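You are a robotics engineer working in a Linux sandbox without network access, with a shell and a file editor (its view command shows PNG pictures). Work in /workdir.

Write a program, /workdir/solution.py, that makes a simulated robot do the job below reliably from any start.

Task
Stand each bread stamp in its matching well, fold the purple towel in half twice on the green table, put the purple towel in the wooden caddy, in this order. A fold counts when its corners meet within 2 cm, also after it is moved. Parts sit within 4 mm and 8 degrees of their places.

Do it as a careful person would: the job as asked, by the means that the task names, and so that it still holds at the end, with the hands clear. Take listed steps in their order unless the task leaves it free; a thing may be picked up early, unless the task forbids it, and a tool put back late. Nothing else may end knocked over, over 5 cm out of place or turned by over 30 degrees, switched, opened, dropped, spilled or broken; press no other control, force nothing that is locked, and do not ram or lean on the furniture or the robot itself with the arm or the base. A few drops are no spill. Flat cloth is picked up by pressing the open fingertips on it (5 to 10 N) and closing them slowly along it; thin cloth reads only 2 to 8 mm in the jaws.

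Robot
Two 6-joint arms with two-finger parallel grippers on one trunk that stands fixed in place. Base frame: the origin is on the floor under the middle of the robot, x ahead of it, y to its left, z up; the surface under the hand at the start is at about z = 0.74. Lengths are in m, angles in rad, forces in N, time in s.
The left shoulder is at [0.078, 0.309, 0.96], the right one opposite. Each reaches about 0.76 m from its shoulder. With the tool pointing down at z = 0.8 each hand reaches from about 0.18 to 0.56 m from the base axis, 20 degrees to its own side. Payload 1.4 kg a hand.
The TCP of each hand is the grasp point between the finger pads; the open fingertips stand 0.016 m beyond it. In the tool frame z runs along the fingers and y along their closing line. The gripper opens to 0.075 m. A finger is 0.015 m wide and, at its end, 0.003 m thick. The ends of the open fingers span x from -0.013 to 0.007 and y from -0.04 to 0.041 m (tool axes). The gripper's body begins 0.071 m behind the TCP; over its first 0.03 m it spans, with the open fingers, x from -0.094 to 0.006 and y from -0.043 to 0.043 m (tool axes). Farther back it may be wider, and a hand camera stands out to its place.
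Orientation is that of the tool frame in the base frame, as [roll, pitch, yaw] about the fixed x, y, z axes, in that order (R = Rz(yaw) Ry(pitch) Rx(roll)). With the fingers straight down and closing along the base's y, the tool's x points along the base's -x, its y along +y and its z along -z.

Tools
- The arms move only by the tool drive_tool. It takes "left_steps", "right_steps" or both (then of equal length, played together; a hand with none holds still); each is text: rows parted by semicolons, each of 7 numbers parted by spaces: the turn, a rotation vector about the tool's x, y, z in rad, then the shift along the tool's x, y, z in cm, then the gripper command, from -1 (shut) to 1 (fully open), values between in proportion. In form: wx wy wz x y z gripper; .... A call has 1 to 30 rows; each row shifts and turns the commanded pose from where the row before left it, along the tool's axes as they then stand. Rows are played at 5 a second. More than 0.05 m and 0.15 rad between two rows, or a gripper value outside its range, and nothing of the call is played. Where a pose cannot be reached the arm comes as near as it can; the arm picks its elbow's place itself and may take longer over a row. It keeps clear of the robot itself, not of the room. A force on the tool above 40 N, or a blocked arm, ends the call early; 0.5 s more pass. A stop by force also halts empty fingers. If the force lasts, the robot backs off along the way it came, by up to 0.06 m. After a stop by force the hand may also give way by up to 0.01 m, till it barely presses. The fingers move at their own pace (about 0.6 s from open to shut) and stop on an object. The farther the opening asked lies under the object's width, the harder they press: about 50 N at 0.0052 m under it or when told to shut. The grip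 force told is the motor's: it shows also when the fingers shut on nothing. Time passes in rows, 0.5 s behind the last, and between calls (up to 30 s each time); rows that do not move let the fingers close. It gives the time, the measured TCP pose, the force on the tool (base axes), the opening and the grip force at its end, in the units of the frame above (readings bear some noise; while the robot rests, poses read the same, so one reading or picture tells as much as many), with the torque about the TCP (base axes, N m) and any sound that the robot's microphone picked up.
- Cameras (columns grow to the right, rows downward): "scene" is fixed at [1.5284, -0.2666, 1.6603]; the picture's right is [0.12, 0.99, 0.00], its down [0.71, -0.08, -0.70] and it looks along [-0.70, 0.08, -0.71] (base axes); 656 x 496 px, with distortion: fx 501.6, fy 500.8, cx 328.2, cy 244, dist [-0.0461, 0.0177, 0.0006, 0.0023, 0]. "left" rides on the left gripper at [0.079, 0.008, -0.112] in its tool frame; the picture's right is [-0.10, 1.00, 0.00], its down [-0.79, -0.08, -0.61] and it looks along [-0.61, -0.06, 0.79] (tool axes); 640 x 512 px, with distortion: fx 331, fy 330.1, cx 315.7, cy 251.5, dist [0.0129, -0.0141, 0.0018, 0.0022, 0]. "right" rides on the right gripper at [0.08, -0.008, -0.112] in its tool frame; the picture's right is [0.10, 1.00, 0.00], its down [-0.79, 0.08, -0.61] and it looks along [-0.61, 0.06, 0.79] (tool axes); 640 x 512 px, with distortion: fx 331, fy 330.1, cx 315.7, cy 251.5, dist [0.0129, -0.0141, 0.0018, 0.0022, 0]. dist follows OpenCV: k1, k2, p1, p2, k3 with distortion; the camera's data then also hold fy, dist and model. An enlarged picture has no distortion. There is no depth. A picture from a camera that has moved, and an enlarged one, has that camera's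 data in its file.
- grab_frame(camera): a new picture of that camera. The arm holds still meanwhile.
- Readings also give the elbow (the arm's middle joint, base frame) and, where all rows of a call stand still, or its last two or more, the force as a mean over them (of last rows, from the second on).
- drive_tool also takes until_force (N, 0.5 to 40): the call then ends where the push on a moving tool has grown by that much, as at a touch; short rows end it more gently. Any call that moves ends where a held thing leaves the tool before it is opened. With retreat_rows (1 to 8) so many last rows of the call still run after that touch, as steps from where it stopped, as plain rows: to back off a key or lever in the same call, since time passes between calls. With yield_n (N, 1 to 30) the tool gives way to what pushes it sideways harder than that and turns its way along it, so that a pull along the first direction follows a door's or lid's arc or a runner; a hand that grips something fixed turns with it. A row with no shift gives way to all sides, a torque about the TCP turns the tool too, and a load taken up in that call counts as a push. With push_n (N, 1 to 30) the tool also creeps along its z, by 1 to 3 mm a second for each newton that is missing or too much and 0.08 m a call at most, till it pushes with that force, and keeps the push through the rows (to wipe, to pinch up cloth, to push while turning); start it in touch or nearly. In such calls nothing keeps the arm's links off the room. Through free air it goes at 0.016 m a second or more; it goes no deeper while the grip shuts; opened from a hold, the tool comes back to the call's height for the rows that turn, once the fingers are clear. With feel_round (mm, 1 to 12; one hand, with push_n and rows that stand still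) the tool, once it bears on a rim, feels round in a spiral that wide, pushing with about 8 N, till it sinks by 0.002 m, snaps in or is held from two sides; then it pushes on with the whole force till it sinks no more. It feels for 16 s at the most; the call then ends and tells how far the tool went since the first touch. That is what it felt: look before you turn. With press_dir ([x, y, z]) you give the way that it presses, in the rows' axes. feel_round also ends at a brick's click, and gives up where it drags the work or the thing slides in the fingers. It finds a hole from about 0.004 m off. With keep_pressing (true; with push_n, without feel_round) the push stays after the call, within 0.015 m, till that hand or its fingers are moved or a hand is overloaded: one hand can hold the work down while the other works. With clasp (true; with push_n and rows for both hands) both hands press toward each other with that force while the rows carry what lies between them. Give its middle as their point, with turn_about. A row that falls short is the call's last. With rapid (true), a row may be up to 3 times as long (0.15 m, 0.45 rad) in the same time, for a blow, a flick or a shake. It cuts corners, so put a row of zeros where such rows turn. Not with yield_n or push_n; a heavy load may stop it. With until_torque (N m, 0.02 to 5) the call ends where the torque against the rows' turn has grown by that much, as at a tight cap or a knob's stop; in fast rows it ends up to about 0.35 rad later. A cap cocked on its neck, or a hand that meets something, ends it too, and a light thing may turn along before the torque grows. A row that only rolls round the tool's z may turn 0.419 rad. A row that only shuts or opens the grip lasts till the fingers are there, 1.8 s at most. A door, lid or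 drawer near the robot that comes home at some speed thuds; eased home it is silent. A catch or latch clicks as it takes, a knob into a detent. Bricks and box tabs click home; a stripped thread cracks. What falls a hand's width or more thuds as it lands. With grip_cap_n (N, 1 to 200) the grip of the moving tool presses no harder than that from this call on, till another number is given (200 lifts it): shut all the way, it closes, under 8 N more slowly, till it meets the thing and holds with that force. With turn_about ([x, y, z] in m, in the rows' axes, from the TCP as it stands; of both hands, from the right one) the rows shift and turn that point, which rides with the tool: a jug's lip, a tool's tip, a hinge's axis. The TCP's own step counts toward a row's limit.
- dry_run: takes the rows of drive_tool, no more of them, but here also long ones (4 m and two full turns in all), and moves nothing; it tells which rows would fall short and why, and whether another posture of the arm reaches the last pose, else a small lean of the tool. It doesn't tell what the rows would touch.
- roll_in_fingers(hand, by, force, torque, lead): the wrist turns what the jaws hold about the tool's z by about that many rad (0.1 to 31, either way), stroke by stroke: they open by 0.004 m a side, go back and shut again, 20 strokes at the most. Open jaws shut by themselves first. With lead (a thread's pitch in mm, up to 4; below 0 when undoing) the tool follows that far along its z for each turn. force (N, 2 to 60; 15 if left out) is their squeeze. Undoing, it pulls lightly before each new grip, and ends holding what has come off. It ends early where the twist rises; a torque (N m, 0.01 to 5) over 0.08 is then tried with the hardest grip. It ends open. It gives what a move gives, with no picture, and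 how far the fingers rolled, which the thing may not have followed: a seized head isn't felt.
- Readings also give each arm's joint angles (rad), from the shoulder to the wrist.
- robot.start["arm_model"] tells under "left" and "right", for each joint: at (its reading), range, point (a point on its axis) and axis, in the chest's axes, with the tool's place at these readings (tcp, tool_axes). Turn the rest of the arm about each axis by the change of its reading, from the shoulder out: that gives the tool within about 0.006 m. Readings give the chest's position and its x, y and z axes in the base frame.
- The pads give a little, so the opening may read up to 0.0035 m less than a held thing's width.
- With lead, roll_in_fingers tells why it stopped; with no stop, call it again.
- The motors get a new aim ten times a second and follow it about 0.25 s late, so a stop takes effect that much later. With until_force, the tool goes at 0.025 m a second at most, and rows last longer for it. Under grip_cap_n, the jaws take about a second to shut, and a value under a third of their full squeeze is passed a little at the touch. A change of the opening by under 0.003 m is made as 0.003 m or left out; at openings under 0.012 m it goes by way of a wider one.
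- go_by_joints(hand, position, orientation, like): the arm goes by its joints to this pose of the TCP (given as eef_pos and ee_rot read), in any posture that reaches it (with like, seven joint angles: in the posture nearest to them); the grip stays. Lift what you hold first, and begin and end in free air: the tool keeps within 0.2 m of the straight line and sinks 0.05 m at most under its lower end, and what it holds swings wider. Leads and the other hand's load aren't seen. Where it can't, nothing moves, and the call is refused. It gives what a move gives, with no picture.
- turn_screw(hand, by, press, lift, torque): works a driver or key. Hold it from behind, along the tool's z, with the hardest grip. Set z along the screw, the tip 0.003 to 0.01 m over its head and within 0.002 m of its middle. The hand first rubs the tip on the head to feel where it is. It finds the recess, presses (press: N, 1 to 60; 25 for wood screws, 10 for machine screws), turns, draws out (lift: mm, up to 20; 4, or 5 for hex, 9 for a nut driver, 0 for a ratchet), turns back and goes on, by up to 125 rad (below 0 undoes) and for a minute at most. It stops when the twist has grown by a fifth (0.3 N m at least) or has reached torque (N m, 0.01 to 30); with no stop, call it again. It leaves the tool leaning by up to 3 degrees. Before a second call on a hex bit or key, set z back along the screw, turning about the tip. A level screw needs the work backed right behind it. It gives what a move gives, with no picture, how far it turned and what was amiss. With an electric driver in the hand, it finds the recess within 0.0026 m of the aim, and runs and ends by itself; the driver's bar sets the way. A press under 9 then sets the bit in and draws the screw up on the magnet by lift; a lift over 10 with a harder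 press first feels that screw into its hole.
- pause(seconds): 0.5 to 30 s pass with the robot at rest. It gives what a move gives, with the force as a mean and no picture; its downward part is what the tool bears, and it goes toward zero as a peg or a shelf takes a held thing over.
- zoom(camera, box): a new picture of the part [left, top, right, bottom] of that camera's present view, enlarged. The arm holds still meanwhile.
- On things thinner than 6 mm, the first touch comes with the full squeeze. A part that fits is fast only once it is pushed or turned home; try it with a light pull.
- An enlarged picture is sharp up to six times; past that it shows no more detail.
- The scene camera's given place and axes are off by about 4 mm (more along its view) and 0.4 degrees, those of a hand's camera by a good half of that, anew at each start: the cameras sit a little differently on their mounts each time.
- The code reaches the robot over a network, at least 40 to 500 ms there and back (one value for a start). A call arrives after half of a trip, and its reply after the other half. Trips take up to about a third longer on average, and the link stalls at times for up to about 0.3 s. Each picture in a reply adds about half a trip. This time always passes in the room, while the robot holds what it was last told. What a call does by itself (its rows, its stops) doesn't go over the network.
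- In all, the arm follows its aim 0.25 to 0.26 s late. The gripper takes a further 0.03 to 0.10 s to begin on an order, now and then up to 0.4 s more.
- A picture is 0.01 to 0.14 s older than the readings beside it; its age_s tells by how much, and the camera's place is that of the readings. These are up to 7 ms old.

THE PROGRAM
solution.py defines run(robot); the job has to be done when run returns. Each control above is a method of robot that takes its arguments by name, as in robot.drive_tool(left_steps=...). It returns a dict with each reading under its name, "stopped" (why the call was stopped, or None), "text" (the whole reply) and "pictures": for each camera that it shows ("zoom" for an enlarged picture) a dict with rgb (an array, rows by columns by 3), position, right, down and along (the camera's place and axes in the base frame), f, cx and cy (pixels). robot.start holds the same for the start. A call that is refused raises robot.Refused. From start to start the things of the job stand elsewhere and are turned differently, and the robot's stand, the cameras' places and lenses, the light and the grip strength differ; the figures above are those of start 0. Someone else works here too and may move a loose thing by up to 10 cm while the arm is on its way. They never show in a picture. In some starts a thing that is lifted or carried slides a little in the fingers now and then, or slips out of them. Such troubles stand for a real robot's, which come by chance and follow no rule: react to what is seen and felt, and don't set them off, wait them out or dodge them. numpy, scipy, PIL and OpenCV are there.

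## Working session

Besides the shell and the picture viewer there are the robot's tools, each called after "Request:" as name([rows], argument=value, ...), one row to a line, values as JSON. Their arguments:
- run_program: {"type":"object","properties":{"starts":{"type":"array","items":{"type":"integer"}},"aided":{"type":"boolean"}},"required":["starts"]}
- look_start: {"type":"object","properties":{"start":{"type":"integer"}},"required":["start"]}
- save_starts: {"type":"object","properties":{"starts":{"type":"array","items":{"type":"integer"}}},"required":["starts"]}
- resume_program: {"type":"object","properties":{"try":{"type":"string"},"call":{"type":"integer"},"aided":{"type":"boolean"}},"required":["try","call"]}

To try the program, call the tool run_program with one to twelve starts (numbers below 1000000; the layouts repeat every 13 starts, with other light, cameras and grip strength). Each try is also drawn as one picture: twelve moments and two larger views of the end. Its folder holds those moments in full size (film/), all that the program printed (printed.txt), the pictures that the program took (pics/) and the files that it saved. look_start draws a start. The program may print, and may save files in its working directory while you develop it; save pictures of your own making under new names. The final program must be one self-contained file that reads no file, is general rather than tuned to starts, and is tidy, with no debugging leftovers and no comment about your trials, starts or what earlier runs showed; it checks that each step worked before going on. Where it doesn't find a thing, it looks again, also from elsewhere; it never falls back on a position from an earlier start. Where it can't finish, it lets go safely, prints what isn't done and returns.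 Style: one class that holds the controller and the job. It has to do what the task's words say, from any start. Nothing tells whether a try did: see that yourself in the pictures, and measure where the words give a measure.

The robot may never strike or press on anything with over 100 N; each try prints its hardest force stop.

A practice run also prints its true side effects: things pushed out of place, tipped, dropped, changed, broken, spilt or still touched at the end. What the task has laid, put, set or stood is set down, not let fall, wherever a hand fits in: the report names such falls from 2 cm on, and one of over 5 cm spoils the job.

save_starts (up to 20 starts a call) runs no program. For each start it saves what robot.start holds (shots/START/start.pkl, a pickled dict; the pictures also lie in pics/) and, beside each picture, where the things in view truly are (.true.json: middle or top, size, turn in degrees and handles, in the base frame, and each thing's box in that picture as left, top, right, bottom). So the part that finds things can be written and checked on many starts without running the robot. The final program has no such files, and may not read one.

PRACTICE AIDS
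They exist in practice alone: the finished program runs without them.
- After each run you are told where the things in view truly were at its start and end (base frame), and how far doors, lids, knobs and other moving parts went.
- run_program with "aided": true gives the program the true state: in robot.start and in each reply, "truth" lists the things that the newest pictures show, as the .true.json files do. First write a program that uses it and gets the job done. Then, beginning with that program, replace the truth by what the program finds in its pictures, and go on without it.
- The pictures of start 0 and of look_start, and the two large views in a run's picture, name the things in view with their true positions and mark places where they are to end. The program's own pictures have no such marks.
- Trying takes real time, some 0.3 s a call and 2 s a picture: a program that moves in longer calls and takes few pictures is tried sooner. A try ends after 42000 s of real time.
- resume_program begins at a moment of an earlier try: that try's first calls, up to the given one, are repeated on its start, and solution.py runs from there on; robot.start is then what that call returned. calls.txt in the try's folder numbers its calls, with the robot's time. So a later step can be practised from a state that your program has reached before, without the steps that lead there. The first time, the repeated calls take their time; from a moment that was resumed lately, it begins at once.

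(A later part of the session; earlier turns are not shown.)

View /workdir/v/sc0.png

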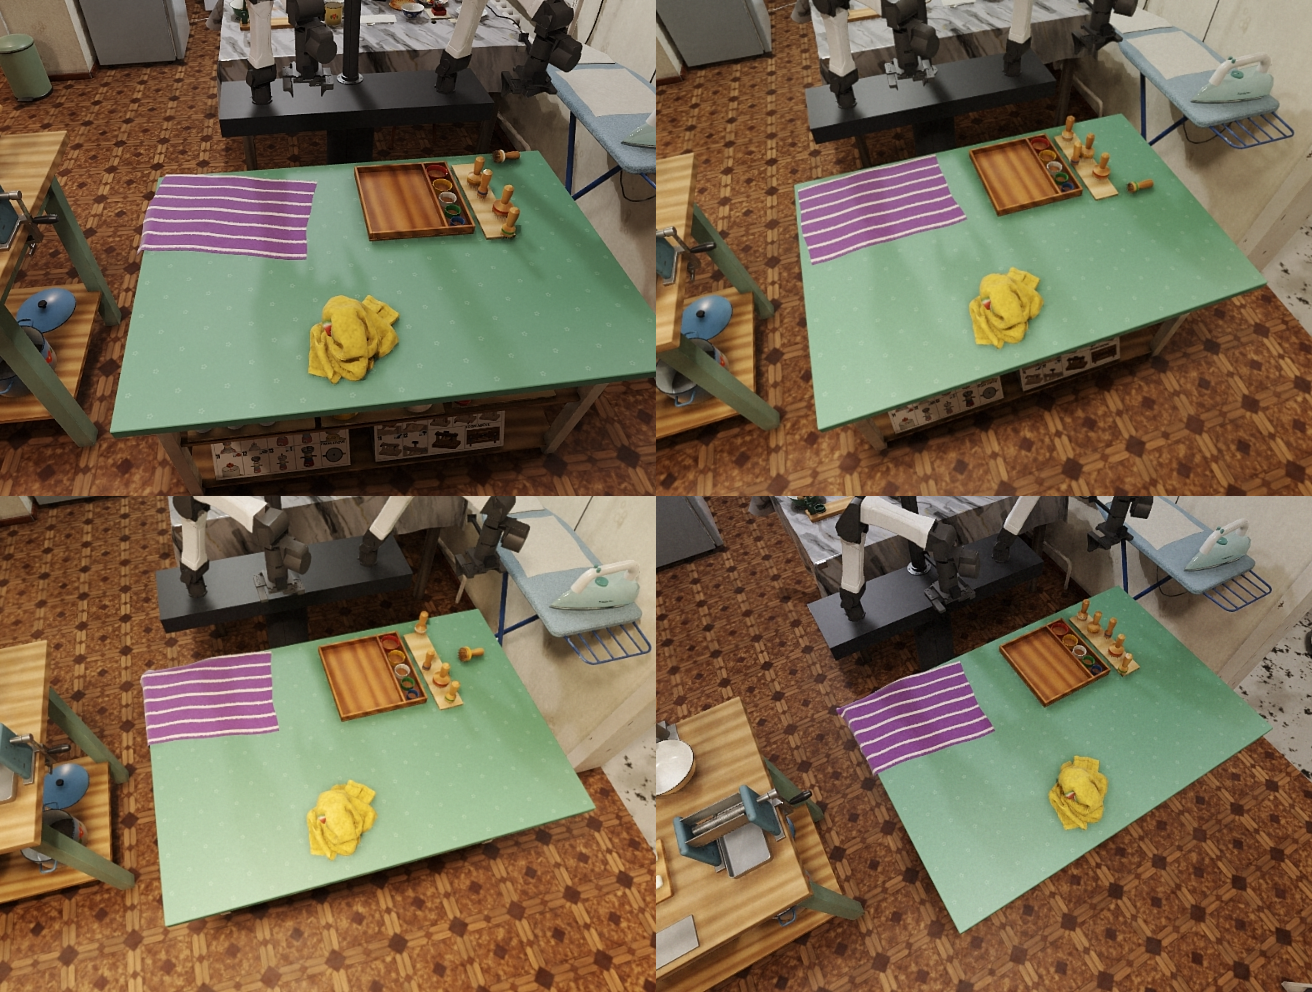

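View /workdir/v/sc1.png

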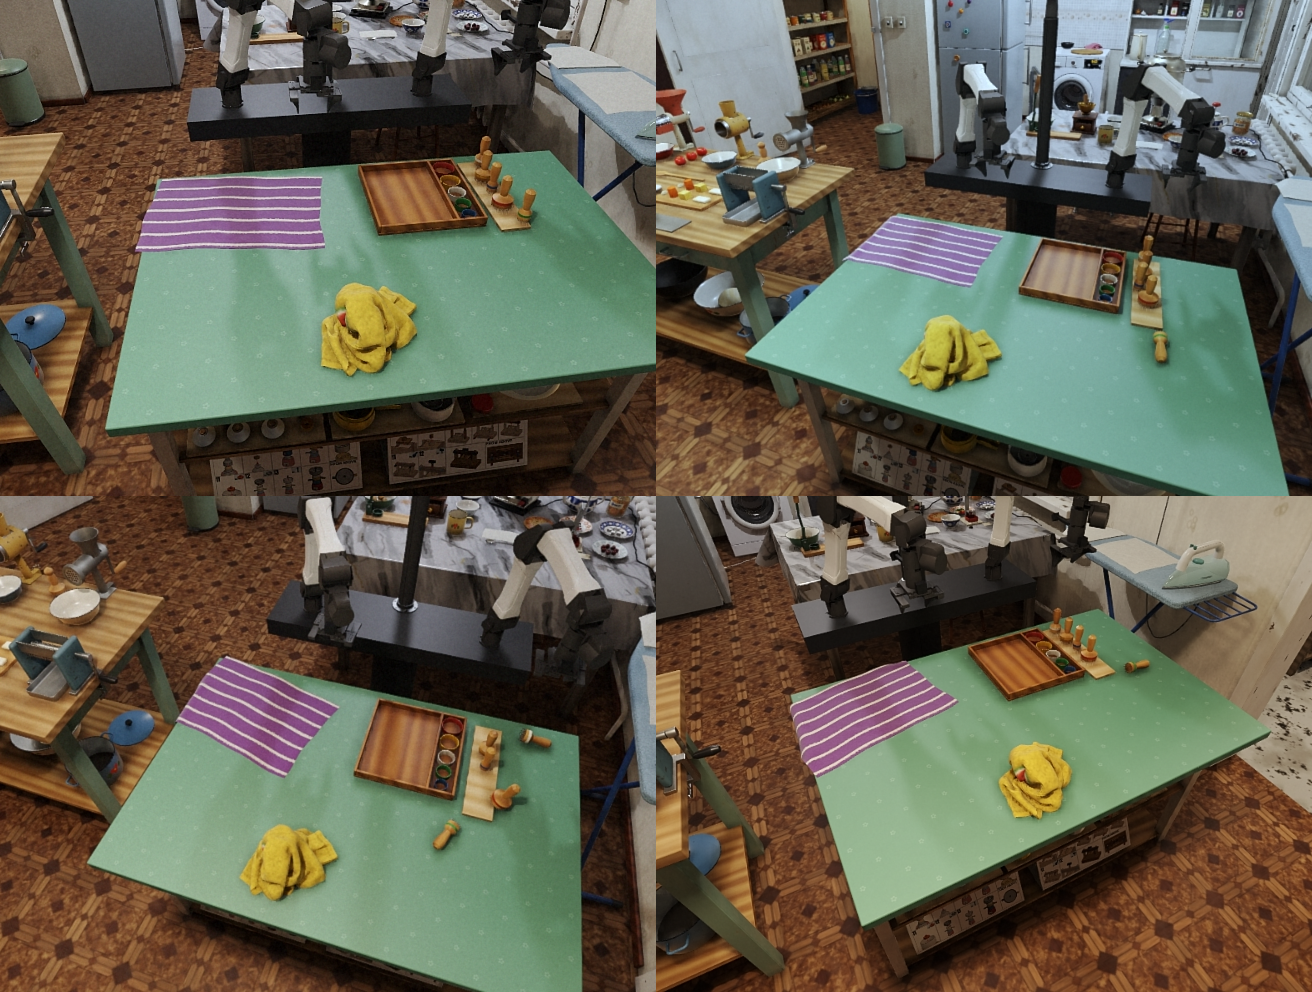

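View /workdir/v/sc2.png

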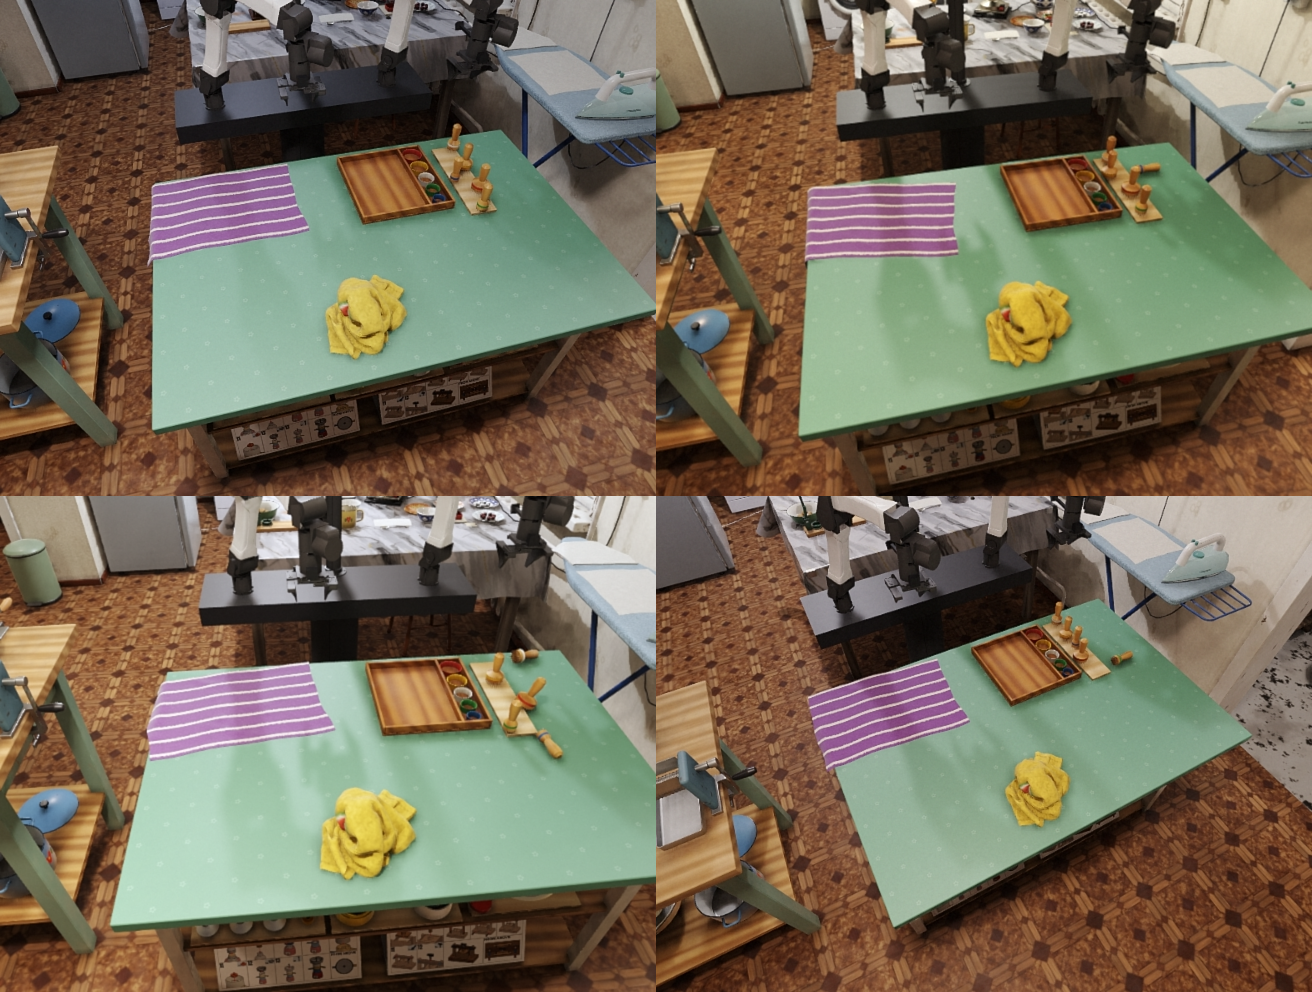

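Request:
look_start(start=6)

```text
clock: 0.0
left_eef_pos: [0.264, 0.4633, 0.9584]
left_ee_rot: [3.131, -0.012, -3.14]
left_force: [-0.1, -0.5, -1.3]
left_ft_torque: [0.01, 0.03, 0.06]
left_width: 0.075
left_grip_force: 0.1
left_joint angles: [-0.572, 0.103, 0.0, 1.806, 1.237, 1.587, -0.572]
left_elbow: [0.1, 0.3262, 1.2229]
right_eef_pos: [0.3046, -0.1396, 0.9589]
right_ee_rot: [-3.14, 0.006, 3.141]
right_force: [0.8, -0.7, 0.7]
right_ft_torque: [0.06, 0.06, 0.0]
right_width: 0.075
right_grip_force: 0.0
right_joint angles: [0.51, 0.222, 0.0, 1.662, 1.257, 1.576, 0.51]
right_elbow: [0.1281, -0.2622, 1.218]
chest position: [-0.0001, -0.0, 0.9602]
chest axes: [[1.0, 0.0, 0.0], [0.0, 1.0, 0.0], [0.0, 0.0, 1.0]]
pictures: runs/002_start6/pics/000_scene.png, runs/002_start6/pics/000_right.png, runs/002_start6/pics/000_left.png
```

View /workdir/runs/002_start6/pics/000_scene.png

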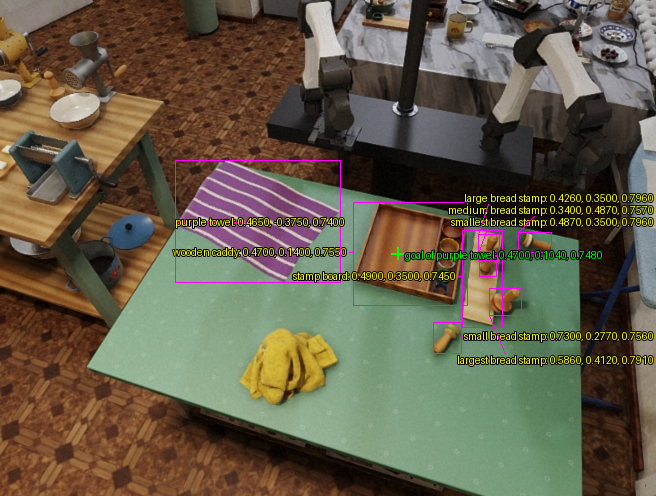

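```bash
cd /workdir; ls -R runs; python -c "
import pickle,numpy as np
np.set_printoptions(precision=3,suppress=True)
for s in range(20):
    d=pickle.load(open(f'shots/{s}/start.pkl','rb'))
    p=d['pictures']['scene']
    print(s,p['position'],p['along'],p['f'],p['rgb'].shape,p.get('dist'),p.get('model'),'|',d['pictures']['left']['f'],d['pictures']['left']['rgb'].shape, d['left_eef_pos'],d['right_eef_pos'], d['chest position'])
"
```

```text
runs:
002_start6

runs/002_start6:
pics

runs/002_start6/pics:
000_left.json
000_left.png
000_right.json
000_right.png
000_scene.json
000_scene.png
0 [ 1.528 -0.267  1.66 ] [-0.699  0.084 -0.71 ] 501.6 (496, 656, 3) [-0.046  0.018  0.001  0.002  0.   ] radial | 331.0 (512, 640, 3) [0.2748, 0.4417, 0.9585] [0.2887, -0.1685, 1.0013] [-0.0001, 0.0002, 0.9599]
1 [ 1.431 -0.267  1.739] [-0.583  0.198 -0.788] 437.4 (496, 656, 3) [-0.046  0.018  0.001  0.002  0.   ] radial | 331.0 (512, 640, 3) [0.2383, 0.4845, 1.0111] [0.2531, -0.1004, 1.0083] [0.0001, -0.0001, 0.9601]
2 [ 1.282 -0.182  1.896] [-0.466  0.128 -0.875] 437.6 (496, 656, 3) [-0.046  0.018  0.001  0.002  0.   ] radial | 331.0 (512, 640, 3) [0.2988, 0.5529, 0.9595] [0.2675, -0.0592, 0.9823] [-0.0001, 0.0001, 0.96]
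3 [ 1.186 -0.459  1.854] [-0.405  0.239 -0.882] 395.2 (496, 656, 3) [-0.046  0.018  0.001  0.002  0.   ] radial | 331.0 (512, 640, 3) [0.2821, 0.5723, 0.96] [0.2689, -0.0497, 0.9586] [0.0, 0.0, 0.9602]
4 [ 1.59  -0.202  1.559] [-0.758  0.102 -0.644] 519.1 (496, 656, 3) [-0.046  0.018  0.001  0.002  0.   ] radial | 331.0 (512, 640, 3) [0.2437, 0.4866, 1.0012] [0.324, -0.0803, 0.9586] [-0.0001, -0.0002, 0.9601]
5 [1.666 0.352 1.533] [-0.807 -0.276 -0.522] 446.2 (496, 656, 3) [-0.046  0.018  0.001  0.002  0.   ] radial | 331.0 (512, 640, 3) [0.2271, 0.5036, 0.9589] [0.3231, -0.0823, 0.9586] [0.0, -0.0, 0.96]
6 [1.347 0.158 1.871] [-0.595 -0.182 -0.783] 476.7 (496, 656, 3) [-0.046  0.018  0.001  0.002  0.   ] radial | 331.0 (512, 640, 3) [0.264, 0.4633, 0.9584] [0.3046, -0.1396, 0.9589] [-0.0001, -0.0, 0.9602]
7 [ 1.465 -0.468  1.578] [-0.626  0.33  -0.706] 427.9 (496, 656, 3) [-0.046  0.018  0.001  0.002  0.   ] radial | 331.0 (512, 640, 3) [0.2405, 0.488, 0.9582] [0.3158, -0.1069, 0.9592] [0.0, 0.0, 0.9601]
8 [ 1.499 -0.265  1.66 ] [-0.662  0.167 -0.73 ] 463.3 (496, 656, 3) [-0.046  0.018  0.001  0.002  0.   ] radial | 331.0 (512, 640, 3) [0.2441, 0.4851, 0.9583] [0.2686, -0.0531, 0.959] [0.0001, 0.0001, 0.96]
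9 [ 1.585 -0.279  1.604] [-0.704  0.164 -0.691] 476.7 (496, 656, 3) [-0.046  0.018  0.001  0.002  0.   ] radial | 331.0 (512, 640, 3) [0.2474, 0.4823, 0.9587] [0.3054, -0.1325, 0.9592] [0.0001, -0.0, 0.96]
10 [ 1.613 -0.173  1.611] [-0.734  0.079 -0.675] 514.5 (496, 656, 3) [-0.046  0.018  0.001  0.002  0.   ] radial | 331.0 (512, 640, 3) [0.2481, 0.4848, 0.9983] [0.3186, -0.1043, 0.959] [0.0001, -0.0002, 0.96]
11 [ 1.386 -0.425  1.755] [-0.512  0.269 -0.816] 405.8 (496, 656, 3) [-0.046  0.018  0.001  0.002  0.   ] radial | 331.0 (512, 640, 3) [0.2439, 0.4844, 0.9893] [0.3097, -0.1273, 1.0091] [-0.0, 0.0, 0.96]
12 [ 1.11  -0.534  1.885] [-0.332  0.288 -0.898] 385.2 (496, 656, 3) [-0.046  0.018  0.001  0.002  0.   ] radial | 331.0 (512, 640, 3) [0.2607, 0.4665, 0.958] [0.3543, -0.1776, 0.959] [-0.0, -0.0001, 0.9601]
13 [1.609 0.1   1.57 ] [-0.791 -0.2   -0.578] 459.5 (496, 656, 3) [-0.046  0.018  0.001  0.002  0.   ] radial | 331.0 (512, 640, 3) [0.2758, 0.4425, 0.9588] [0.3415, -0.1978, 0.9591] [-0.0001, 0.0, 0.9601]
14 [ 1.577 -0.244  1.561] [-0.737  0.16  -0.657] 495.4 (496, 656, 3) [-0.046  0.018  0.001  0.002  0.   ] radial | 331.0 (512, 640, 3) [0.2411, 0.4889, 0.9847] [0.3207, -0.0965, 0.9592] [-0.0, -0.0, 0.9601]
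15 [0.965 0.758 1.869] [-0.306 -0.528 -0.792] 524.5 (496, 656, 3) [-0.046  0.018  0.001  0.002  0.   ] radial | 331.0 (512, 640, 3) [0.2992, 0.5526, 0.9599] [0.2659, -0.0666, 1.0116] [-0.0001, -0.0001, 0.9599]
16 [1.56  0.286 1.701] [-0.73  -0.22  -0.647] 461.8 (496, 656, 3) [-0.046  0.018  0.001  0.002  0.   ] radial | 331.0 (512, 640, 3) [0.2287, 0.5021, 0.9585] [0.27, -0.0373, 0.9586] [-0.0, -0.0001, 0.96]
17 [ 1.113 -0.557  1.839] [-0.353  0.334 -0.874] 390.0 (496, 656, 3) [-0.046  0.018  0.001  0.002  0.   ] radial | 331.0 (512, 640, 3) [0.2433, 0.4892, 0.9582] [0.3104, -0.1198, 0.9594] [0.0001, -0.0002, 0.96]
18 [ 1.959 -0.251  1.682] [-0.802  0.161 -0.576] 640.7 (496, 656, 3) [-0.046  0.018  0.001  0.002  0.   ] radial | 331.0 (512, 640, 3) [0.2272, 0.504, 0.9907] [0.2687, -0.0533, 0.9588] [-0.0001, -0.0, 0.9599]
19 [1.339 0.671 1.636] [-0.6   -0.533 -0.597] 451.7 (496, 656, 3) [-0.046  0.018  0.001  0.002  0.   ] radial | 331.0 (512, 640, 3) [0.2625, 0.4583, 0.9878] [0.3102, -0.1257, 0.959] [0.0, 0.0, 0.9599]
```

```bash
mkdir -p /workdir/dev; cd /workdir/dev; cat > kin0.py <<'EOF'
import pickle,numpy as np
from scipy.spatial.transform import Rotation as Rot
np.set_printoptions(precision=4,suppress=True,linewidth=160)
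for s in (0,5,9):
  d=pickle.load(open(f'../shots/{s}/start.pkl','rb'))
  for h in ('left','right'):
    m=d['arm_model'][h]
    idx=[0,1,3,4,5,6]
    P=np.array(m['point'])[idx];A=np.array(m['axis'])[idx];A/=np.linalg.norm(A,axis=1)[:,None];q0=np.array(m['at'])[idx]
    def fk(q):
        R=np.eye(3);t=np.zeros(3);pts=[];ax=[]
        for i in range(6):
            pts.append(R@P[i]+t);ax.append(R@A[i])
            Ri=Rot.from_rotvec(A[i]*(q[i]-q0[i])).as_matrix()
            t=t+R@(P[i]-Ri@P[i]);R=R@Ri
        return R@np.array(m['tcp'])+t,R@np.array(m['tool_axes']).T,np.array(pts),np.array(ax)
    p,R,pts,ax=fk(np.array([0,0,np.pi/2,0,np.pi/2,0]))
    if s==0: print(h,p);print(R);print(np.hstack([pts,ax])) ;print(np.array(m['range'])[idx])
    else: print(h,p)
EOF
python kin0.py
```

```text
left [0.5653 0.3    0.28  ]
[[-0.0001 -0.      1.    ]
 [-0.      1.      0.0001]
 [-1.     -0.0001 -0.    ]]
[[ 0.06    0.3    -0.0409  0.      0.     -1.    ]
 [ 0.08    0.3     0.      0.      1.      0.    ]
 [ 0.08    0.3     0.264   0.      1.     -0.    ]
 [ 0.325   0.3     0.324   0.      1.     -0.    ]
 [ 0.399   0.3     0.3635  0.0001  0.      1.    ]
 [ 0.4343  0.3     0.324  -1.     -0.0001  0.    ]]
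[[-2.5831  3.0194]
 [-1.5359  2.0595]
 [ 0.0349  3.0543]
 [-1.5359  1.5359]
 [ 0.0349  3.1067]
 [-2.0595  2.0595]]
right [ 0.5653 -0.3     0.28  ]
[[ 0.0001  0.      1.    ]
 [ 0.0001  1.     -0.    ]
 [-1.      0.      0.0001]]
[[ 0.06   -0.3    -0.0409  0.      0.      1.    ]
 [ 0.0799 -0.3    -0.     -0.      1.      0.    ]
 [ 0.08   -0.3     0.264  -0.      1.      0.    ]
 [ 0.325  -0.3     0.3241 -0.      1.      0.    ]
 [ 0.399  -0.3     0.3635  0.0001  0.     -1.    ]
 [ 0.4343 -0.3     0.3241  1.     -0.      0.0001]]
[[-2.5831  3.0194]
 [-1.5359  2.0595]
 [ 0.0349  3.0543]
 [-1.5359  1.5359]
 [ 0.0349  3.1067]
 [-2.0595  2.0595]]
left [0.5653 0.3    0.28  ]
right [ 0.5653 -0.3     0.2801]
left [0.5654 0.2999 0.28  ]
right [ 0.5653 -0.3     0.28  ]
```

```bash
cd /workdir; cat > dev/base.py <<'EOF'
import numpy as np, cv2, pickle, time
from scipy.spatial.transform import Rotation as Rot
np.set_printoptions(precision=4, suppress=True, linewidth=160)

def tool_rot(az, tilt, roll=0.0):
    down = np.diag([-1., 1, -1])
    return Rot.from_euler('z', az).as_matrix() @ Rot.from_euler('y', -tilt).as_matrix() @ down @ Rot.from_euler('z', roll).as_matrix()

def project(pic, P):
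    P = np.atleast_2d(P) - pic['position']
    x = P @ pic['right']; y = P @ pic['down']; z = P @ pic['along']
    return np.stack([pic['cx'] + pic['f'] * x / z, pic['cy'] + pic['f'] * y / z], -1)

class Bot:
    def __init__(s, robot):
        s.r = robot; s.last = robot.start; s.grip = {'left': 1.0, 'right': 1.0}; s.log = []
        s.cmd = {h: s.pose(h) for h in ('left', 'right')}
    def pose(s, h):
        return np.array(s.last[h + '_eef_pos']), Rot.from_euler('xyz', s.last[h + '_ee_rot']).as_matrix()
    def rows(s, h, p, R, grip=None, step=0.04, turn=0.12, start=None):
        p0, R0 = start or s.cmd[h]
        g = s.grip[h] if grip is None else grip
        rv = Rot.from_matrix(R0.T @ R).as_rotvec()
        n = int(max(1, np.ceil(np.linalg.norm(p - p0) / step), np.ceil(np.linalg.norm(rv) / turn)))
        out = []; Rk = R0
        for k in range(n):
            d = Rk.T @ (p - p0) / n * 100
            out.append('%.5f %.5f %.5f %.4f %.4f %.4f %.3f' % (*(rv / n), *d, g))
            Rk = Rk @ Rot.from_rotvec(rv / n).as_matrix()
        return out
    def move(s, h, p, R, grip=None, step=0.04, turn=0.12, **kw):
        p = np.array(p, float)
        rows = s.rows(h, p, R, grip, step, turn)
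        if grip is not None: s.grip[h] = grip
        s.last = s.r.drive_tool(**{h + '_steps': ';'.join(rows)}, **kw)
        s.cmd[h] = (p, R)
        pm, Rm = s.pose(h)
        print('move', h, p, 'err', pm - p, np.degrees(Rot.from_matrix(Rm @ R.T).as_rotvec()).round(2), 'F', s.last[h + '_force'], s.last['stopped'], 't', s.last['clock'], list(s.last.get('pictures', {})))
        s.log.append(s.last)
        return s.last
EOF
cat dev/base.py > solution.py; cat >> solution.py <<'EOF'

def run(robot):
    import os
    print(os.getcwd(), os.listdir('.'), os.path.exists('/workdir/dev/base.py'))
    b = Bot(robot)
    print(robot.start.keys())
    sc = robot.start['pictures']['scene']
    T = {t['name'] + ('_top' if 'top' in t else ''): t for t in robot.start['truth']}
    c = np.array(T['wooden caddy']['centre'])
    t0 = time.time()
    for P, w in ((c + [0, 0.16, 0.02], 130), (c + [-0.06, 0.1, 0.0], 70), (c + [0.06, 0.1, 0.0], 70), (c + [0, 0, 0], 160)):
        u, v = project(sc, P)[0]
        r = robot.zoom(camera='scene', box=[int(u - w / 2), int(v - w * .38), int(u + w / 2), int(v + w * .38)])
        print(r['text']); print({k: (v.shape if k == 'rgb' else v) for k, v in r['pictures']['zoom'].items()}, time.time() - t0)
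    r = b.move('left', [0.38, 0.28, 0.96], tool_rot(0, 0))
    print(r['text'], r.keys(), time.time() - t0)
    r = robot.drive_tool(left_steps='0 0 0 0 0 0 1'); print(r['text'])
    r = robot.drive_tool(left_steps='0 0 0 0 0 0 1'); print(r['text'])
    r = robot.grab_frame(camera='left'); print(r['text'], time.time() - t0)
    r = b.move('left', [0.40, 0.28, 0.92], tool_rot(0, -0.3))
    r = robot.grab_frame(camera='left')
    r = b.move('left', [0.50, 0.26, 0.90], tool_rot(0, 0))
    r = robot.grab_frame(camera='left')
    r = b.move('left', [0.58, 0.26, 0.90], tool_rot(0, 0.6))
    r = robot.grab_frame(camera='left')
    r = robot.dry_run(left_steps='0 0 0 0 0 5 1;0 0 0 -20 0 0 1'); print(r['text'], r.keys())
    r = robot.pause(seconds=1); print(r['text'])
    pickle.dump(b.log, open('log.pkl', 'wb'))
EOF
```

```text
(no output)
```

Request:
run_program(starts=[0], aided=true)

```text
start 0: the program ran to its end; ended at 14 s after 16 calls; force stops 0; side effects: none; picture: runs/003_start0/film.png
truly, at the start (base frame, m): wooden caddy middle [0.476, 0.097, 0.755], turned 89.0 degrees; smallest bread stamp middle [0.487, 0.3, 0.796], turned 90.0 degrees; small bread stamp middle [0.647, 0.314, 0.796], turned 8.0 degrees; medium bread stamp middle [0.314, 0.441, 0.757], turned -160.0 degrees; large bread stamp middle [0.426, 0.3, 0.796], turned 90.0 degrees; largest bread stamp middle [0.559, 0.333, 0.796], turned -11.0 degrees; purple towel middle [0.459, -0.414, 0.74], its own corners [[0.664, -0.215, 0.741], [0.353, -0.155, 0.742], [0.262, -0.606, 0.741], [0.573, -0.655, 0.715]], 100% lying open; green table top [0.67, -0.03, 0.74], turned 90.0 degrees; wooden caddy top [0.476, 0.061, 0.748], turned 89.0 degrees; stamp board middle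 [0.49, 0.3, 0.745], turned 90.0 degrees
truly, at the end (base frame, m): wooden caddy middle [0.476, 0.097, 0.755], turned 89.0 degrees; smallest bread stamp middle [0.487, 0.3, 0.796], turned 90.0 degrees; small bread stamp middle [0.647, 0.314, 0.796], turned 8.0 degrees; medium bread stamp middle [0.314, 0.441, 0.757], turned -160.0 degrees; large bread stamp middle [0.426, 0.3, 0.796], turned 90.0 degrees; largest bread stamp middle [0.559, 0.333, 0.796], turned -11.0 degrees; purple towel middle [0.459, -0.414, 0.74], its own corners [[0.664, -0.215, 0.741], [0.353, -0.155, 0.742], [0.262, -0.606, 0.741], [0.573, -0.655, 0.715]], 100% lying open; green table top [0.67, -0.03, 0.74], turned 90.0 degrees; wooden caddy top [0.476, 0.061, 0.748], turned 89.0 degrees; stamp board middle [0.49, 0.3, 0.745], turned 90.0 degrees
01]
right_width: 0.075
right_grip_force: 0.1
right_joint angles: [0.445, 0.112, 0.0, 1.621, 1.401, 1.564, 0.447]
right_elbow: [0.105, -0.2791, 1.2219]
left joints allow a turn about the tool's z of: [2.094, -2.094]
chest position: [-0.0001, 0.0002, 0.9599]
chest axes: [[1.0, 0.0, 0.0], [0.0, 1.0, 0.0], [0.0, 0.0, 1.0]]
clock: 5.4
left_eef_pos: [0.3841, 0.2808, 0.9598]
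left_ee_rot: [-3.14, 0.01, -3.142]
left_force: [-2.4, -0.3, -0.9]
left_mean force: [-1.67, 0.51, -0.71]
left_ft_torque: [0.0, -0.05, -0.05]
left_width: 0.075
left_grip_force: 0.0
left_joint angles: [0.051, 0.363, 0.0, 1.471, 1.295, 1.571, 0.052]
left_elbow: [0.1742, 0.294, 1.207]
right_eef_pos: [0.2888, -0.1686, 1.0013]
right_ee_rot: [3.131, 0.002, 3.14]
right_force: [0.3, -0.6, 0.0]
right_mean force: [-0.02, 0.38, -0.1]
right_ft_torque: [0.01, -0.01, -0.03]
right_width: 0.075
right_grip_force: 0.0
right_joint angles: [0.445, 0.112, 0.0, 1.621, 1.401, 1.564, 0.447]
right_elbow: [0.105, -0.2791, 1.2219]
left joints allow a turn about the tool's z of: [2.094, -2.094]
chest position: [-0.0001, 0.0002, 0.9599]
chest axes: [[1.0, 0.0, 0.0], [0.0, 1.0, 0.0], [0.0, 0.0, 1.0]]
taken 18.976441144943237
move left [0.4  0.28 0.92] err [ 0.0185 -0.0007 -0.0027] [-0.09 -7.68 -0.  ] F [-5.4, 0.9, -2.4] None t 7.2 []
move left [0.5  0.26 0.9 ] err [-0.0023  0.0015  0.0082] [-0.21 -2.18 -0.21] F [-9.9, 1.0, -1.7] None t 9.0 []
move left [0.58 0.26 0.9 ] err [-0.0022  0.001   0.0063] [-0.21 -1.43  0.05] F [5.3, -0.5, 0.2] None t 11.1 []
left hand would fall short: row 2 (row 2: the arm is stretched; short by 0.119 m and 0.0 rad; no clear posture reaches the last pose from here) dict_keys(['stopped', 'text', 'left hand would fall short', 'truth', 'pictures'])
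clock: 13.6
left_eef_pos: [0.5777, 0.2605, 0.9058]
left_ee_rot: [-3.138, 0.625, -3.14]
left_force: [2.7, -0.3, 1.4]
left_mean force: [2.12, -0.41, 0.2]
left_ft_torque: [-0.05, 0.05, -0.02]
left_width: 0.075
left_grip_force: 0.1
left_joint angles: [0.086, 0.595, 0.0, 1.424, 0.499, 1.618, 0.072]
left_elbow: [0.2271, 0.2858, 1.179]
right_eef_pos: [0.2888, -0.1685, 1.0013]
right_ee_rot: [3.131, 0.002, 3.14]
right_force: [-0.3, 0.0, -0.1]
right_mean force: [-0.03, 0.07, 0.11]
right_ft_torque: [-0.02, 0.01, 0.0]
right_width: 0.075
right_grip_force: 0.0
right_joint angles: [0.445, 0.112, 0.0, 1.621, 1.401, 1.564, 0.447]
right_elbow: [0.105, -0.2791, 1.2219]
chest position: [-0.0001, 0.0002, 0.9599]
chest axes: [[1.0, 0.0, 0.0], [0.0, 1.0, 0.0], [0.0, 0.0, 1.0]]
```

```bash
cd /workdir; ls -R runs/003_start0 | head -60; cat runs/003_start0/calls.txt | cut -c1-200; grep -v '^right_\|^chest' runs/003_start0/printed.txt | cut -c1-420 | head -50
```

```text
runs/003_start0:
calls.txt
film
film.png
log.pkl
pics
printed.txt
solution.py

runs/003_start0/film:
00_0s.png
01_0s.png
02_5s.png
03_5s.png
04_5s.png
05_5s.png
06_11s.png
07_11s.png
08_11s.png
09_11s.png
10_14s.png
11_14s.png

runs/003_start0/pics:
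000_left.json
000_left.png
000_right.json
000_right.png
000_scene.json
000_scene.png
001_zoom.json
001_zoom.png
002_zoom.json
002_zoom.png
003_zoom.json
003_zoom.png
004_zoom.json
004_zoom.png
009_left.json
009_left.png
011_left.json
011_left.png
013_left.json
013_left.png
016_left.json
016_left.png
1 0.2 s zoom
2 0.6 s zoom
3 1.1 s zoom
4 1.5 s zoom
5 3.4 s drive_tool
6 4.4 s drive_tool
7 5.4 s drive_tool
8 5.7 s grab_frame
9 7.2 s drive_tool
10 7.4 s grab_frame
11 9.0 s drive_tool
12 9.2 s grab_frame
13 11.1 s drive_tool
14 11.4 s grab_frame
15 11.8 s dry_run
16 13.6 s pause
/workdir/runs/003_start0 ['.link', 'solution.py', 'printed.txt', 'pics'] True
dict_keys(['stopped', 'text', 'clock', 'left_eef_pos', 'left_ee_rot', 'left_force', 'left_ft_torque', 'left_width', 'left_grip_force', 'left_joint angles', 'left_elbow', 'right_eef_pos', 'right_ee_rot', 'right_force', 'right_ft_torque', 'right_width', 'right_grip_force', 'right_joint angles', 'right_elbow', 'chest position', 'chest axes', 'truth', 'pictures', 'arm_model'])
5.00 times; it has an f, cx and cy of its own
{'position': array([ 1.5284, -0.2666,  1.6603]), 'right': array([0.1193, 0.9929, 0.    ]), 'down': array([ 0.7054, -0.0848, -0.7038]), 'along': array([-0.6987,  0.084 , -0.7104]), 'f': 2506.1, 'cx': -373.9, 'cy': 545.8, 'age_s': 0.057, 'rgb': (502, 656, 3)} 2.7195885181427
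9.31 times; it has an f, cx and cy of its own
{'position': array([ 1.5284, -0.2666,  1.6603]), 'right': array([0.1193, 0.9929, 0.    ]), 'down': array([ 0.7054, -0.0848, -0.7038]), 'along': array([-0.6987,  0.084 , -0.7104]), 'f': 4669.7, 'cx': -715.3, 'cy': 854.5, 'age_s': 0.089, 'rgb': (502, 656, 3)} 5.013205289840698
9.31 times; it has an f, cx and cy of its own
{'position': array([ 1.5284, -0.2666,  1.6603]), 'right': array([0.1193, 0.9929, 0.    ]), 'down': array([ 0.7054, -0.0848, -0.7038]), 'along': array([-0.6987,  0.084 , -0.7104]), 'f': 4669.7, 'cx': -826.9, 'cy': 601.7, 'age_s': 0.074, 'rgb': (502, 656, 3)} 7.359059572219849
4.08 times; it has an f, cx and cy of its own
{'position': array([ 1.5284, -0.2666,  1.6603]), 'right': array([0.1193, 0.9929, 0.    ]), 'down': array([ 0.7054, -0.0848, -0.7038]), 'along': array([-0.6987,  0.084 , -0.7104]), 'f': 2046.5, 'cx': -15.5, 'cy': 452.3, 'age_s': 0.085, 'rgb': (502, 656, 3)} 9.634323358535767
move left [0.38 0.28 0.96] err [ 0.0039  0.0006 -0.0003] [-0.09 -0.57  0.09] F [-5.3, 0.9, -1.9] None t 3.4 []
clock: 3.4
left_eef_pos: [0.3839, 0.2806, 0.9597]
left_ee_rot: [-3.14, 0.01, -3.14]
left_force: [-5.3, 0.9, -1.9]
left_ft_torque: [0.0, -0.07, -0.04]
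left_width: 0.075
left_grip_force: 0.1
left_joint angles: [0.052, 0.363, 0.0, 1.471, 1.297, 1.571, 0.052]
left_elbow: [0.1742, 0.294, 1.207]
left joints allow a turn about the tool's z of: [2.094, -2.094]
clock: 4.4
left_eef_pos: [0.3841, 0.2808, 0.9598]
left_ee_rot: [-3.14, 0.01, -3.142]
left_force: [-2.1, 1.0, -1.5]
left_mean force: [-1.84, 0.41, -0.88]
left_ft_torque: [0.01, -0.06, -0.01]
left_width: 0.075
left_grip_force: 0.1
left_joint angles: [0.051, 0.363, 0.0, 1.471, 1.295, 1.571, 0.052]
left_elbow: [0.1742, 0.294, 1.207]
left joints allow a turn about the tool's z of: [2.094, -2.094]
clock: 5.4
left_eef_pos: [0.3841, 0.2808, 0.9598]
left_ee_rot: [-3.14, 0.01, -3.142]
left_force: [-2.4, -0.3, -0.9]
left_mean force: [-1.67, 0.51, -0.71]
left_ft_torque: [0.0, -0.05, -0.05]
left_width: 0.075
left_grip_force: 0.0
left_joint angles: [0.051, 0.363, 0.0, 1.471, 1.295, 1.571, 0.052]
left_elbow: [0.1742, 0.294, 1.207]
left joints allow a turn about the tool's z of: [2.094, -2.094]
taken 18.976441144943237
move left [0.4  0.28 0.92] err [ 0.0185 -0.0007 -0.0027] [-0.09 -7.68 -0.  ] F [-5.4, 0.9, -2.4] None t 7.2 []
move left [0.5  0.26 0.9 ] err [-0.0023  0.0015  0.0082] [-0.21 -2.18 -0.21] F [-9.9, 1.0, -1.7] None t 9.0 []
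move left [0.58 0.26 0.9 ] err [-0.0022  0.001   0.0063] [-0.21 -1.43  0.05] F [5.3, -0.5, 0.2] None t 11.1 []
left hand would fall short: row 2 (row 2: the arm is stretched; short by 0.119 m and 0.0 rad; no clear posture reaches the last pose from here) dict_keys(['stopped', 'text', 'left hand would fall short', 'truth', 'pictures'])
clock: 13.6
left_eef_pos: [0.5777, 0.2605, 0.9058]
```

```bash
cd /workdir; cat > dev/mont.py <<'EOF'
import sys,cv2,numpy as np,os
def mont(files,out,cols=2,scale=1.0,label=True):
    ims=[]
    for f in files:
        im=cv2.imread(f) if isinstance(f,str) else f.copy()
        if scale!=1: im=cv2.resize(im,None,fx=scale,fy=scale,interpolation=cv2.INTER_AREA if scale<1 else cv2.INTER_CUBIC)
        if label and isinstance(f,str): cv2.putText(im,os.path.basename(f)[:-4],(4,14),0,0.45,(0,255,255),1)
        ims.append(im)
    H=max(i.shape[0] for i in ims);W=max(i.shape[1] for i in ims)
    rows=(len(ims)+cols-1)//cols
    M=np.zeros((rows*H,cols*W,3),np.uint8)
    for k,im in enumerate(ims):
        M[k//cols*H:k//cols*H+im.shape[0],k%cols*W:k%cols*W+im.shape[1]]=im
    cv2.imwrite(out,M)
if __name__=='__main__':
    mont(sys.argv[4:],'/workdir/v/'+sys.argv[1]+'.png',int(sys.argv[2]),float(sys.argv[3]))
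EOF
python dev/mont.py a 2 1 runs/003_start0/pics/00[1-4]_zoom.png; python dev/mont.py b 2 1 runs/003_start0/pics/0{09,11,13,16}_left.png
```

```text
(no output)
```

View /workdir/v/a.png

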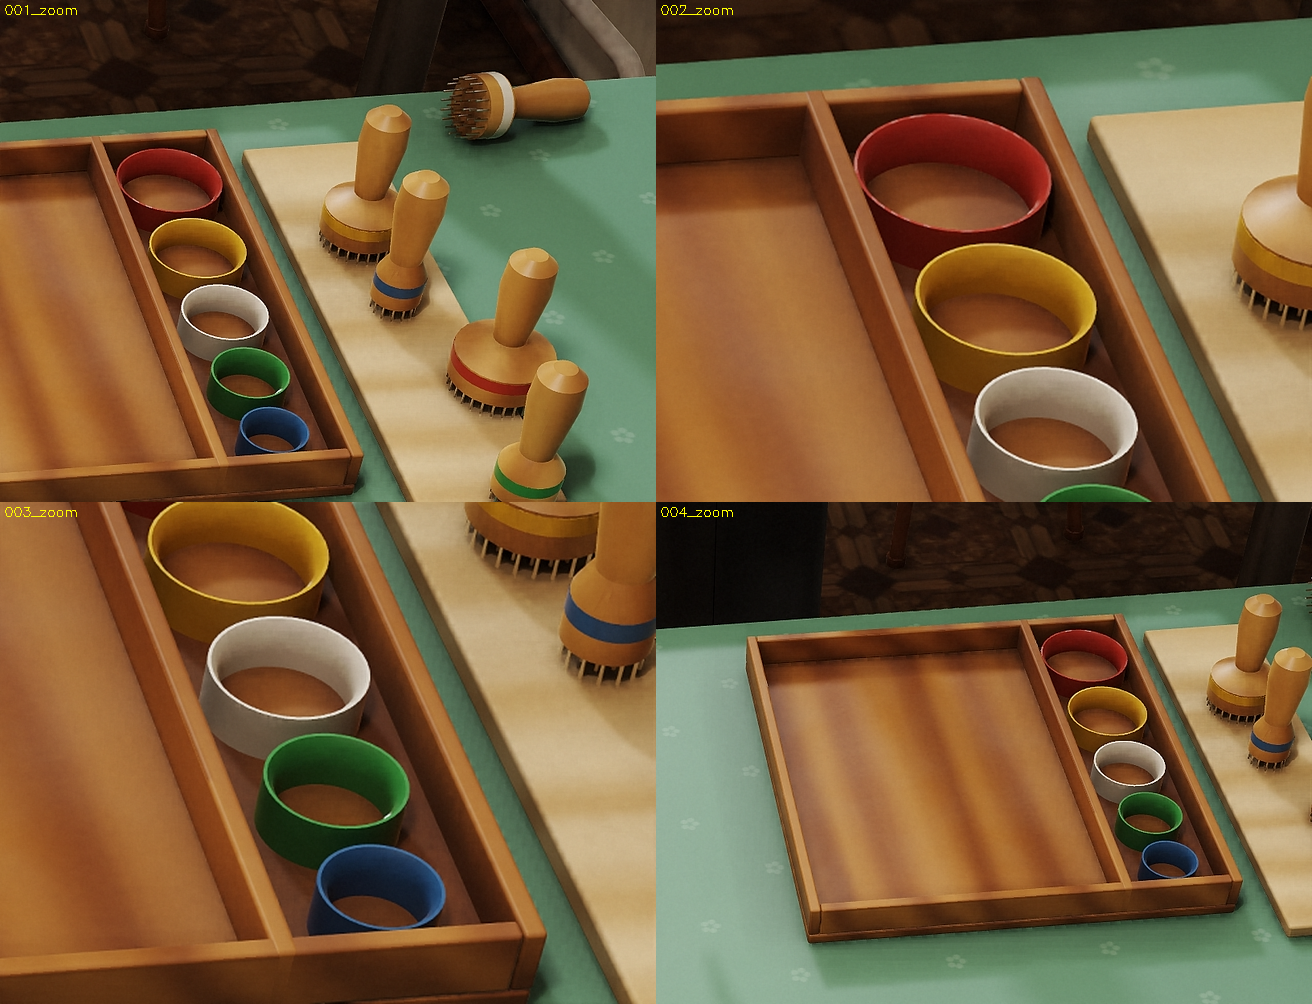

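View /workdir/v/b.png

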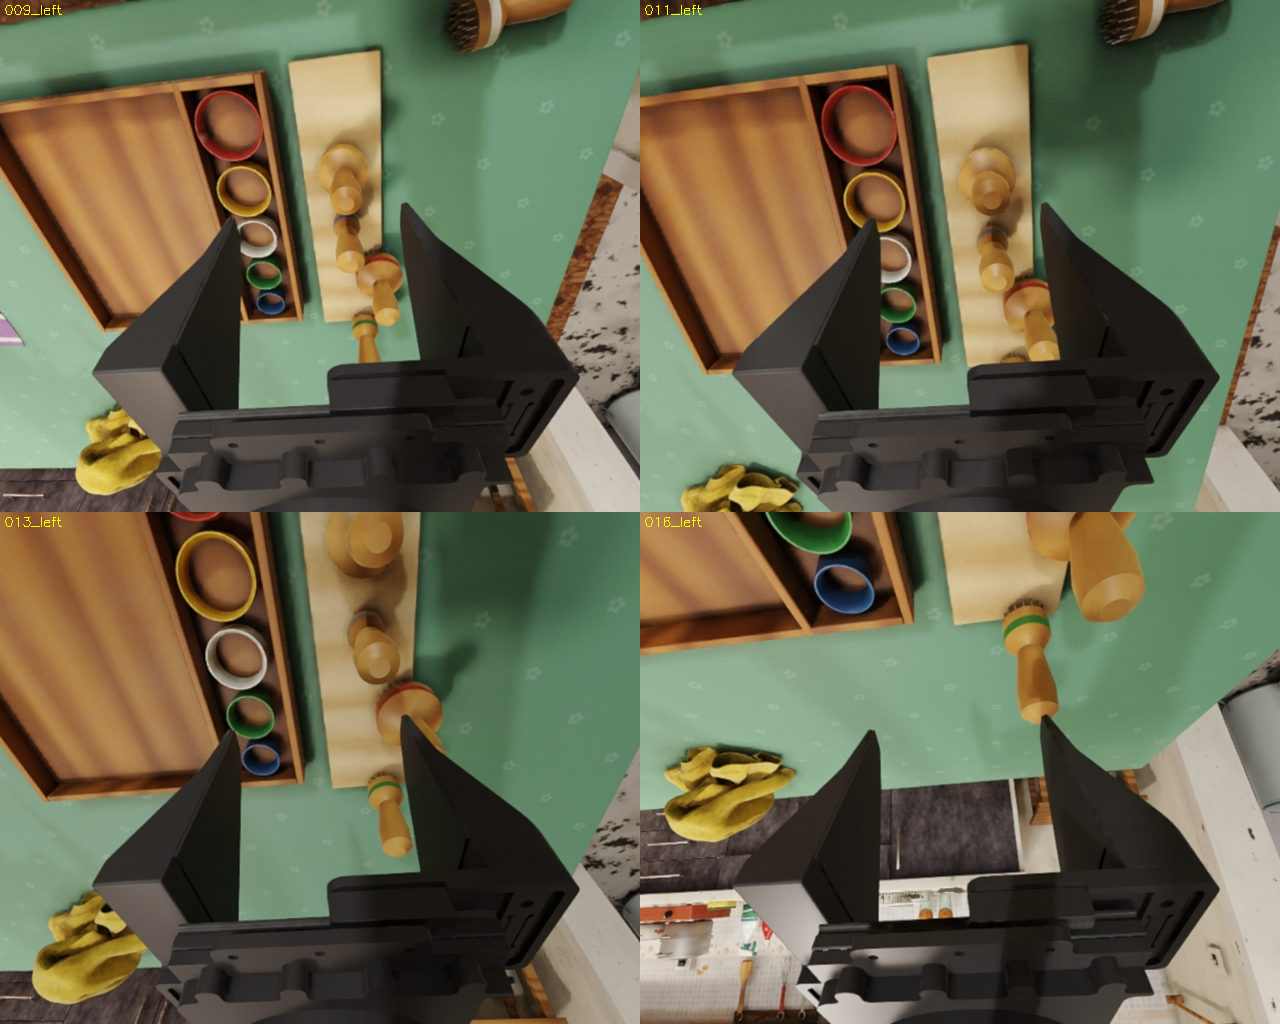

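```bash
cd /workdir; cat > dev/util.py <<'EOF'
import numpy as np, cv2, json, pickle, glob, os
from scipy.spatial.transform import Rotation as Rot
from scipy.optimize import least_squares
np.set_printoptions(precision=4, suppress=True, linewidth=170)
def loadpic(f):
    f=f[:-4] if f.endswith('.png') else f
    d=json.load(open(f+'.json'))
    for k in ('position','right','down','along','dist'):
        if k in d: d[k]=np.array(d[k],float)
    d['rgb']=cv2.imread(f+'.png')[:,:,::-1].copy()
    return d
def camR(p): return np.stack([p['right'],p['down'],p['along']],1)
def K(p): return np.array([[p['f'],0,p['cx']],[0,p.get('fy',p['f']),p['cy']],[0,0,1.]])
def proj(p,P):
    Q=(np.atleast_2d(P)-p['position'])@camR(p)
    return cv2.projectPoints(Q.reshape(-1,1,3),np.zeros(3),np.zeros(3),K(p),p.get('dist',np.zeros(5)))[0].reshape(-1,2)
def ray(p,uv):
    n=cv2.undistortPoints(np.array(uv,float).reshape(-1,1,2),K(p),p.get('dist',np.zeros(5))).reshape(-1,2)
    return np.c_[n,np.ones(len(n))]@camR(p).T
def onz(p,uv,z):
    d=ray(p,uv); return p['position']+d*((z-p['position'][2])/d[:,2])[:,None]
def ortho(p,z,x0,x1,y0,y1,res=0.0005):
    xs=np.arange(x0,x1,res);ys=np.arange(y0,y1,res)
    X,Y=np.meshgrid(xs,ys,indexing='ij')
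    uv=proj(p,np.c_[X.ravel(),Y.ravel(),np.full(X.size,z)]).astype(np.float32).reshape(*X.shape,2)
    return cv2.remap(p['rgb'],uv[...,0],uv[...,1],cv2.INTER_CUBIC)
def save(n,rgb): cv2.imwrite(f'/workdir/v/{n}.png',np.ascontiguousarray(rgb[:,:,::-1]))
EOF
cd dev; cat > m1.py <<'EOF'
from util import *
p=loadpic('../runs/003_start0/pics/004_zoom')
im=ortho(p,0.77,0.31,0.65,-0.07,0.27,0.0004)
for x in np.arange(0.32,0.65,0.02):
    r=int(round((x-0.31)/0.0004)); cv2.line(im,(0,r),(12,r),(255,255,0),1); cv2.putText(im,'%.2f'%x,(14,r+4),0,0.35,(255,255,0))
for y in np.arange(-0.06,0.27,0.02):
    r=int(round((y+0.07)/0.0004)); cv2.line(im,(r,0),(r,12),(255,255,0),1); cv2.putText(im,'%.2f'%y,(r-10,24),0,0.35,(255,255,0))
save('a',im)
EOF
python m1.py
```

```text
(no output)
```

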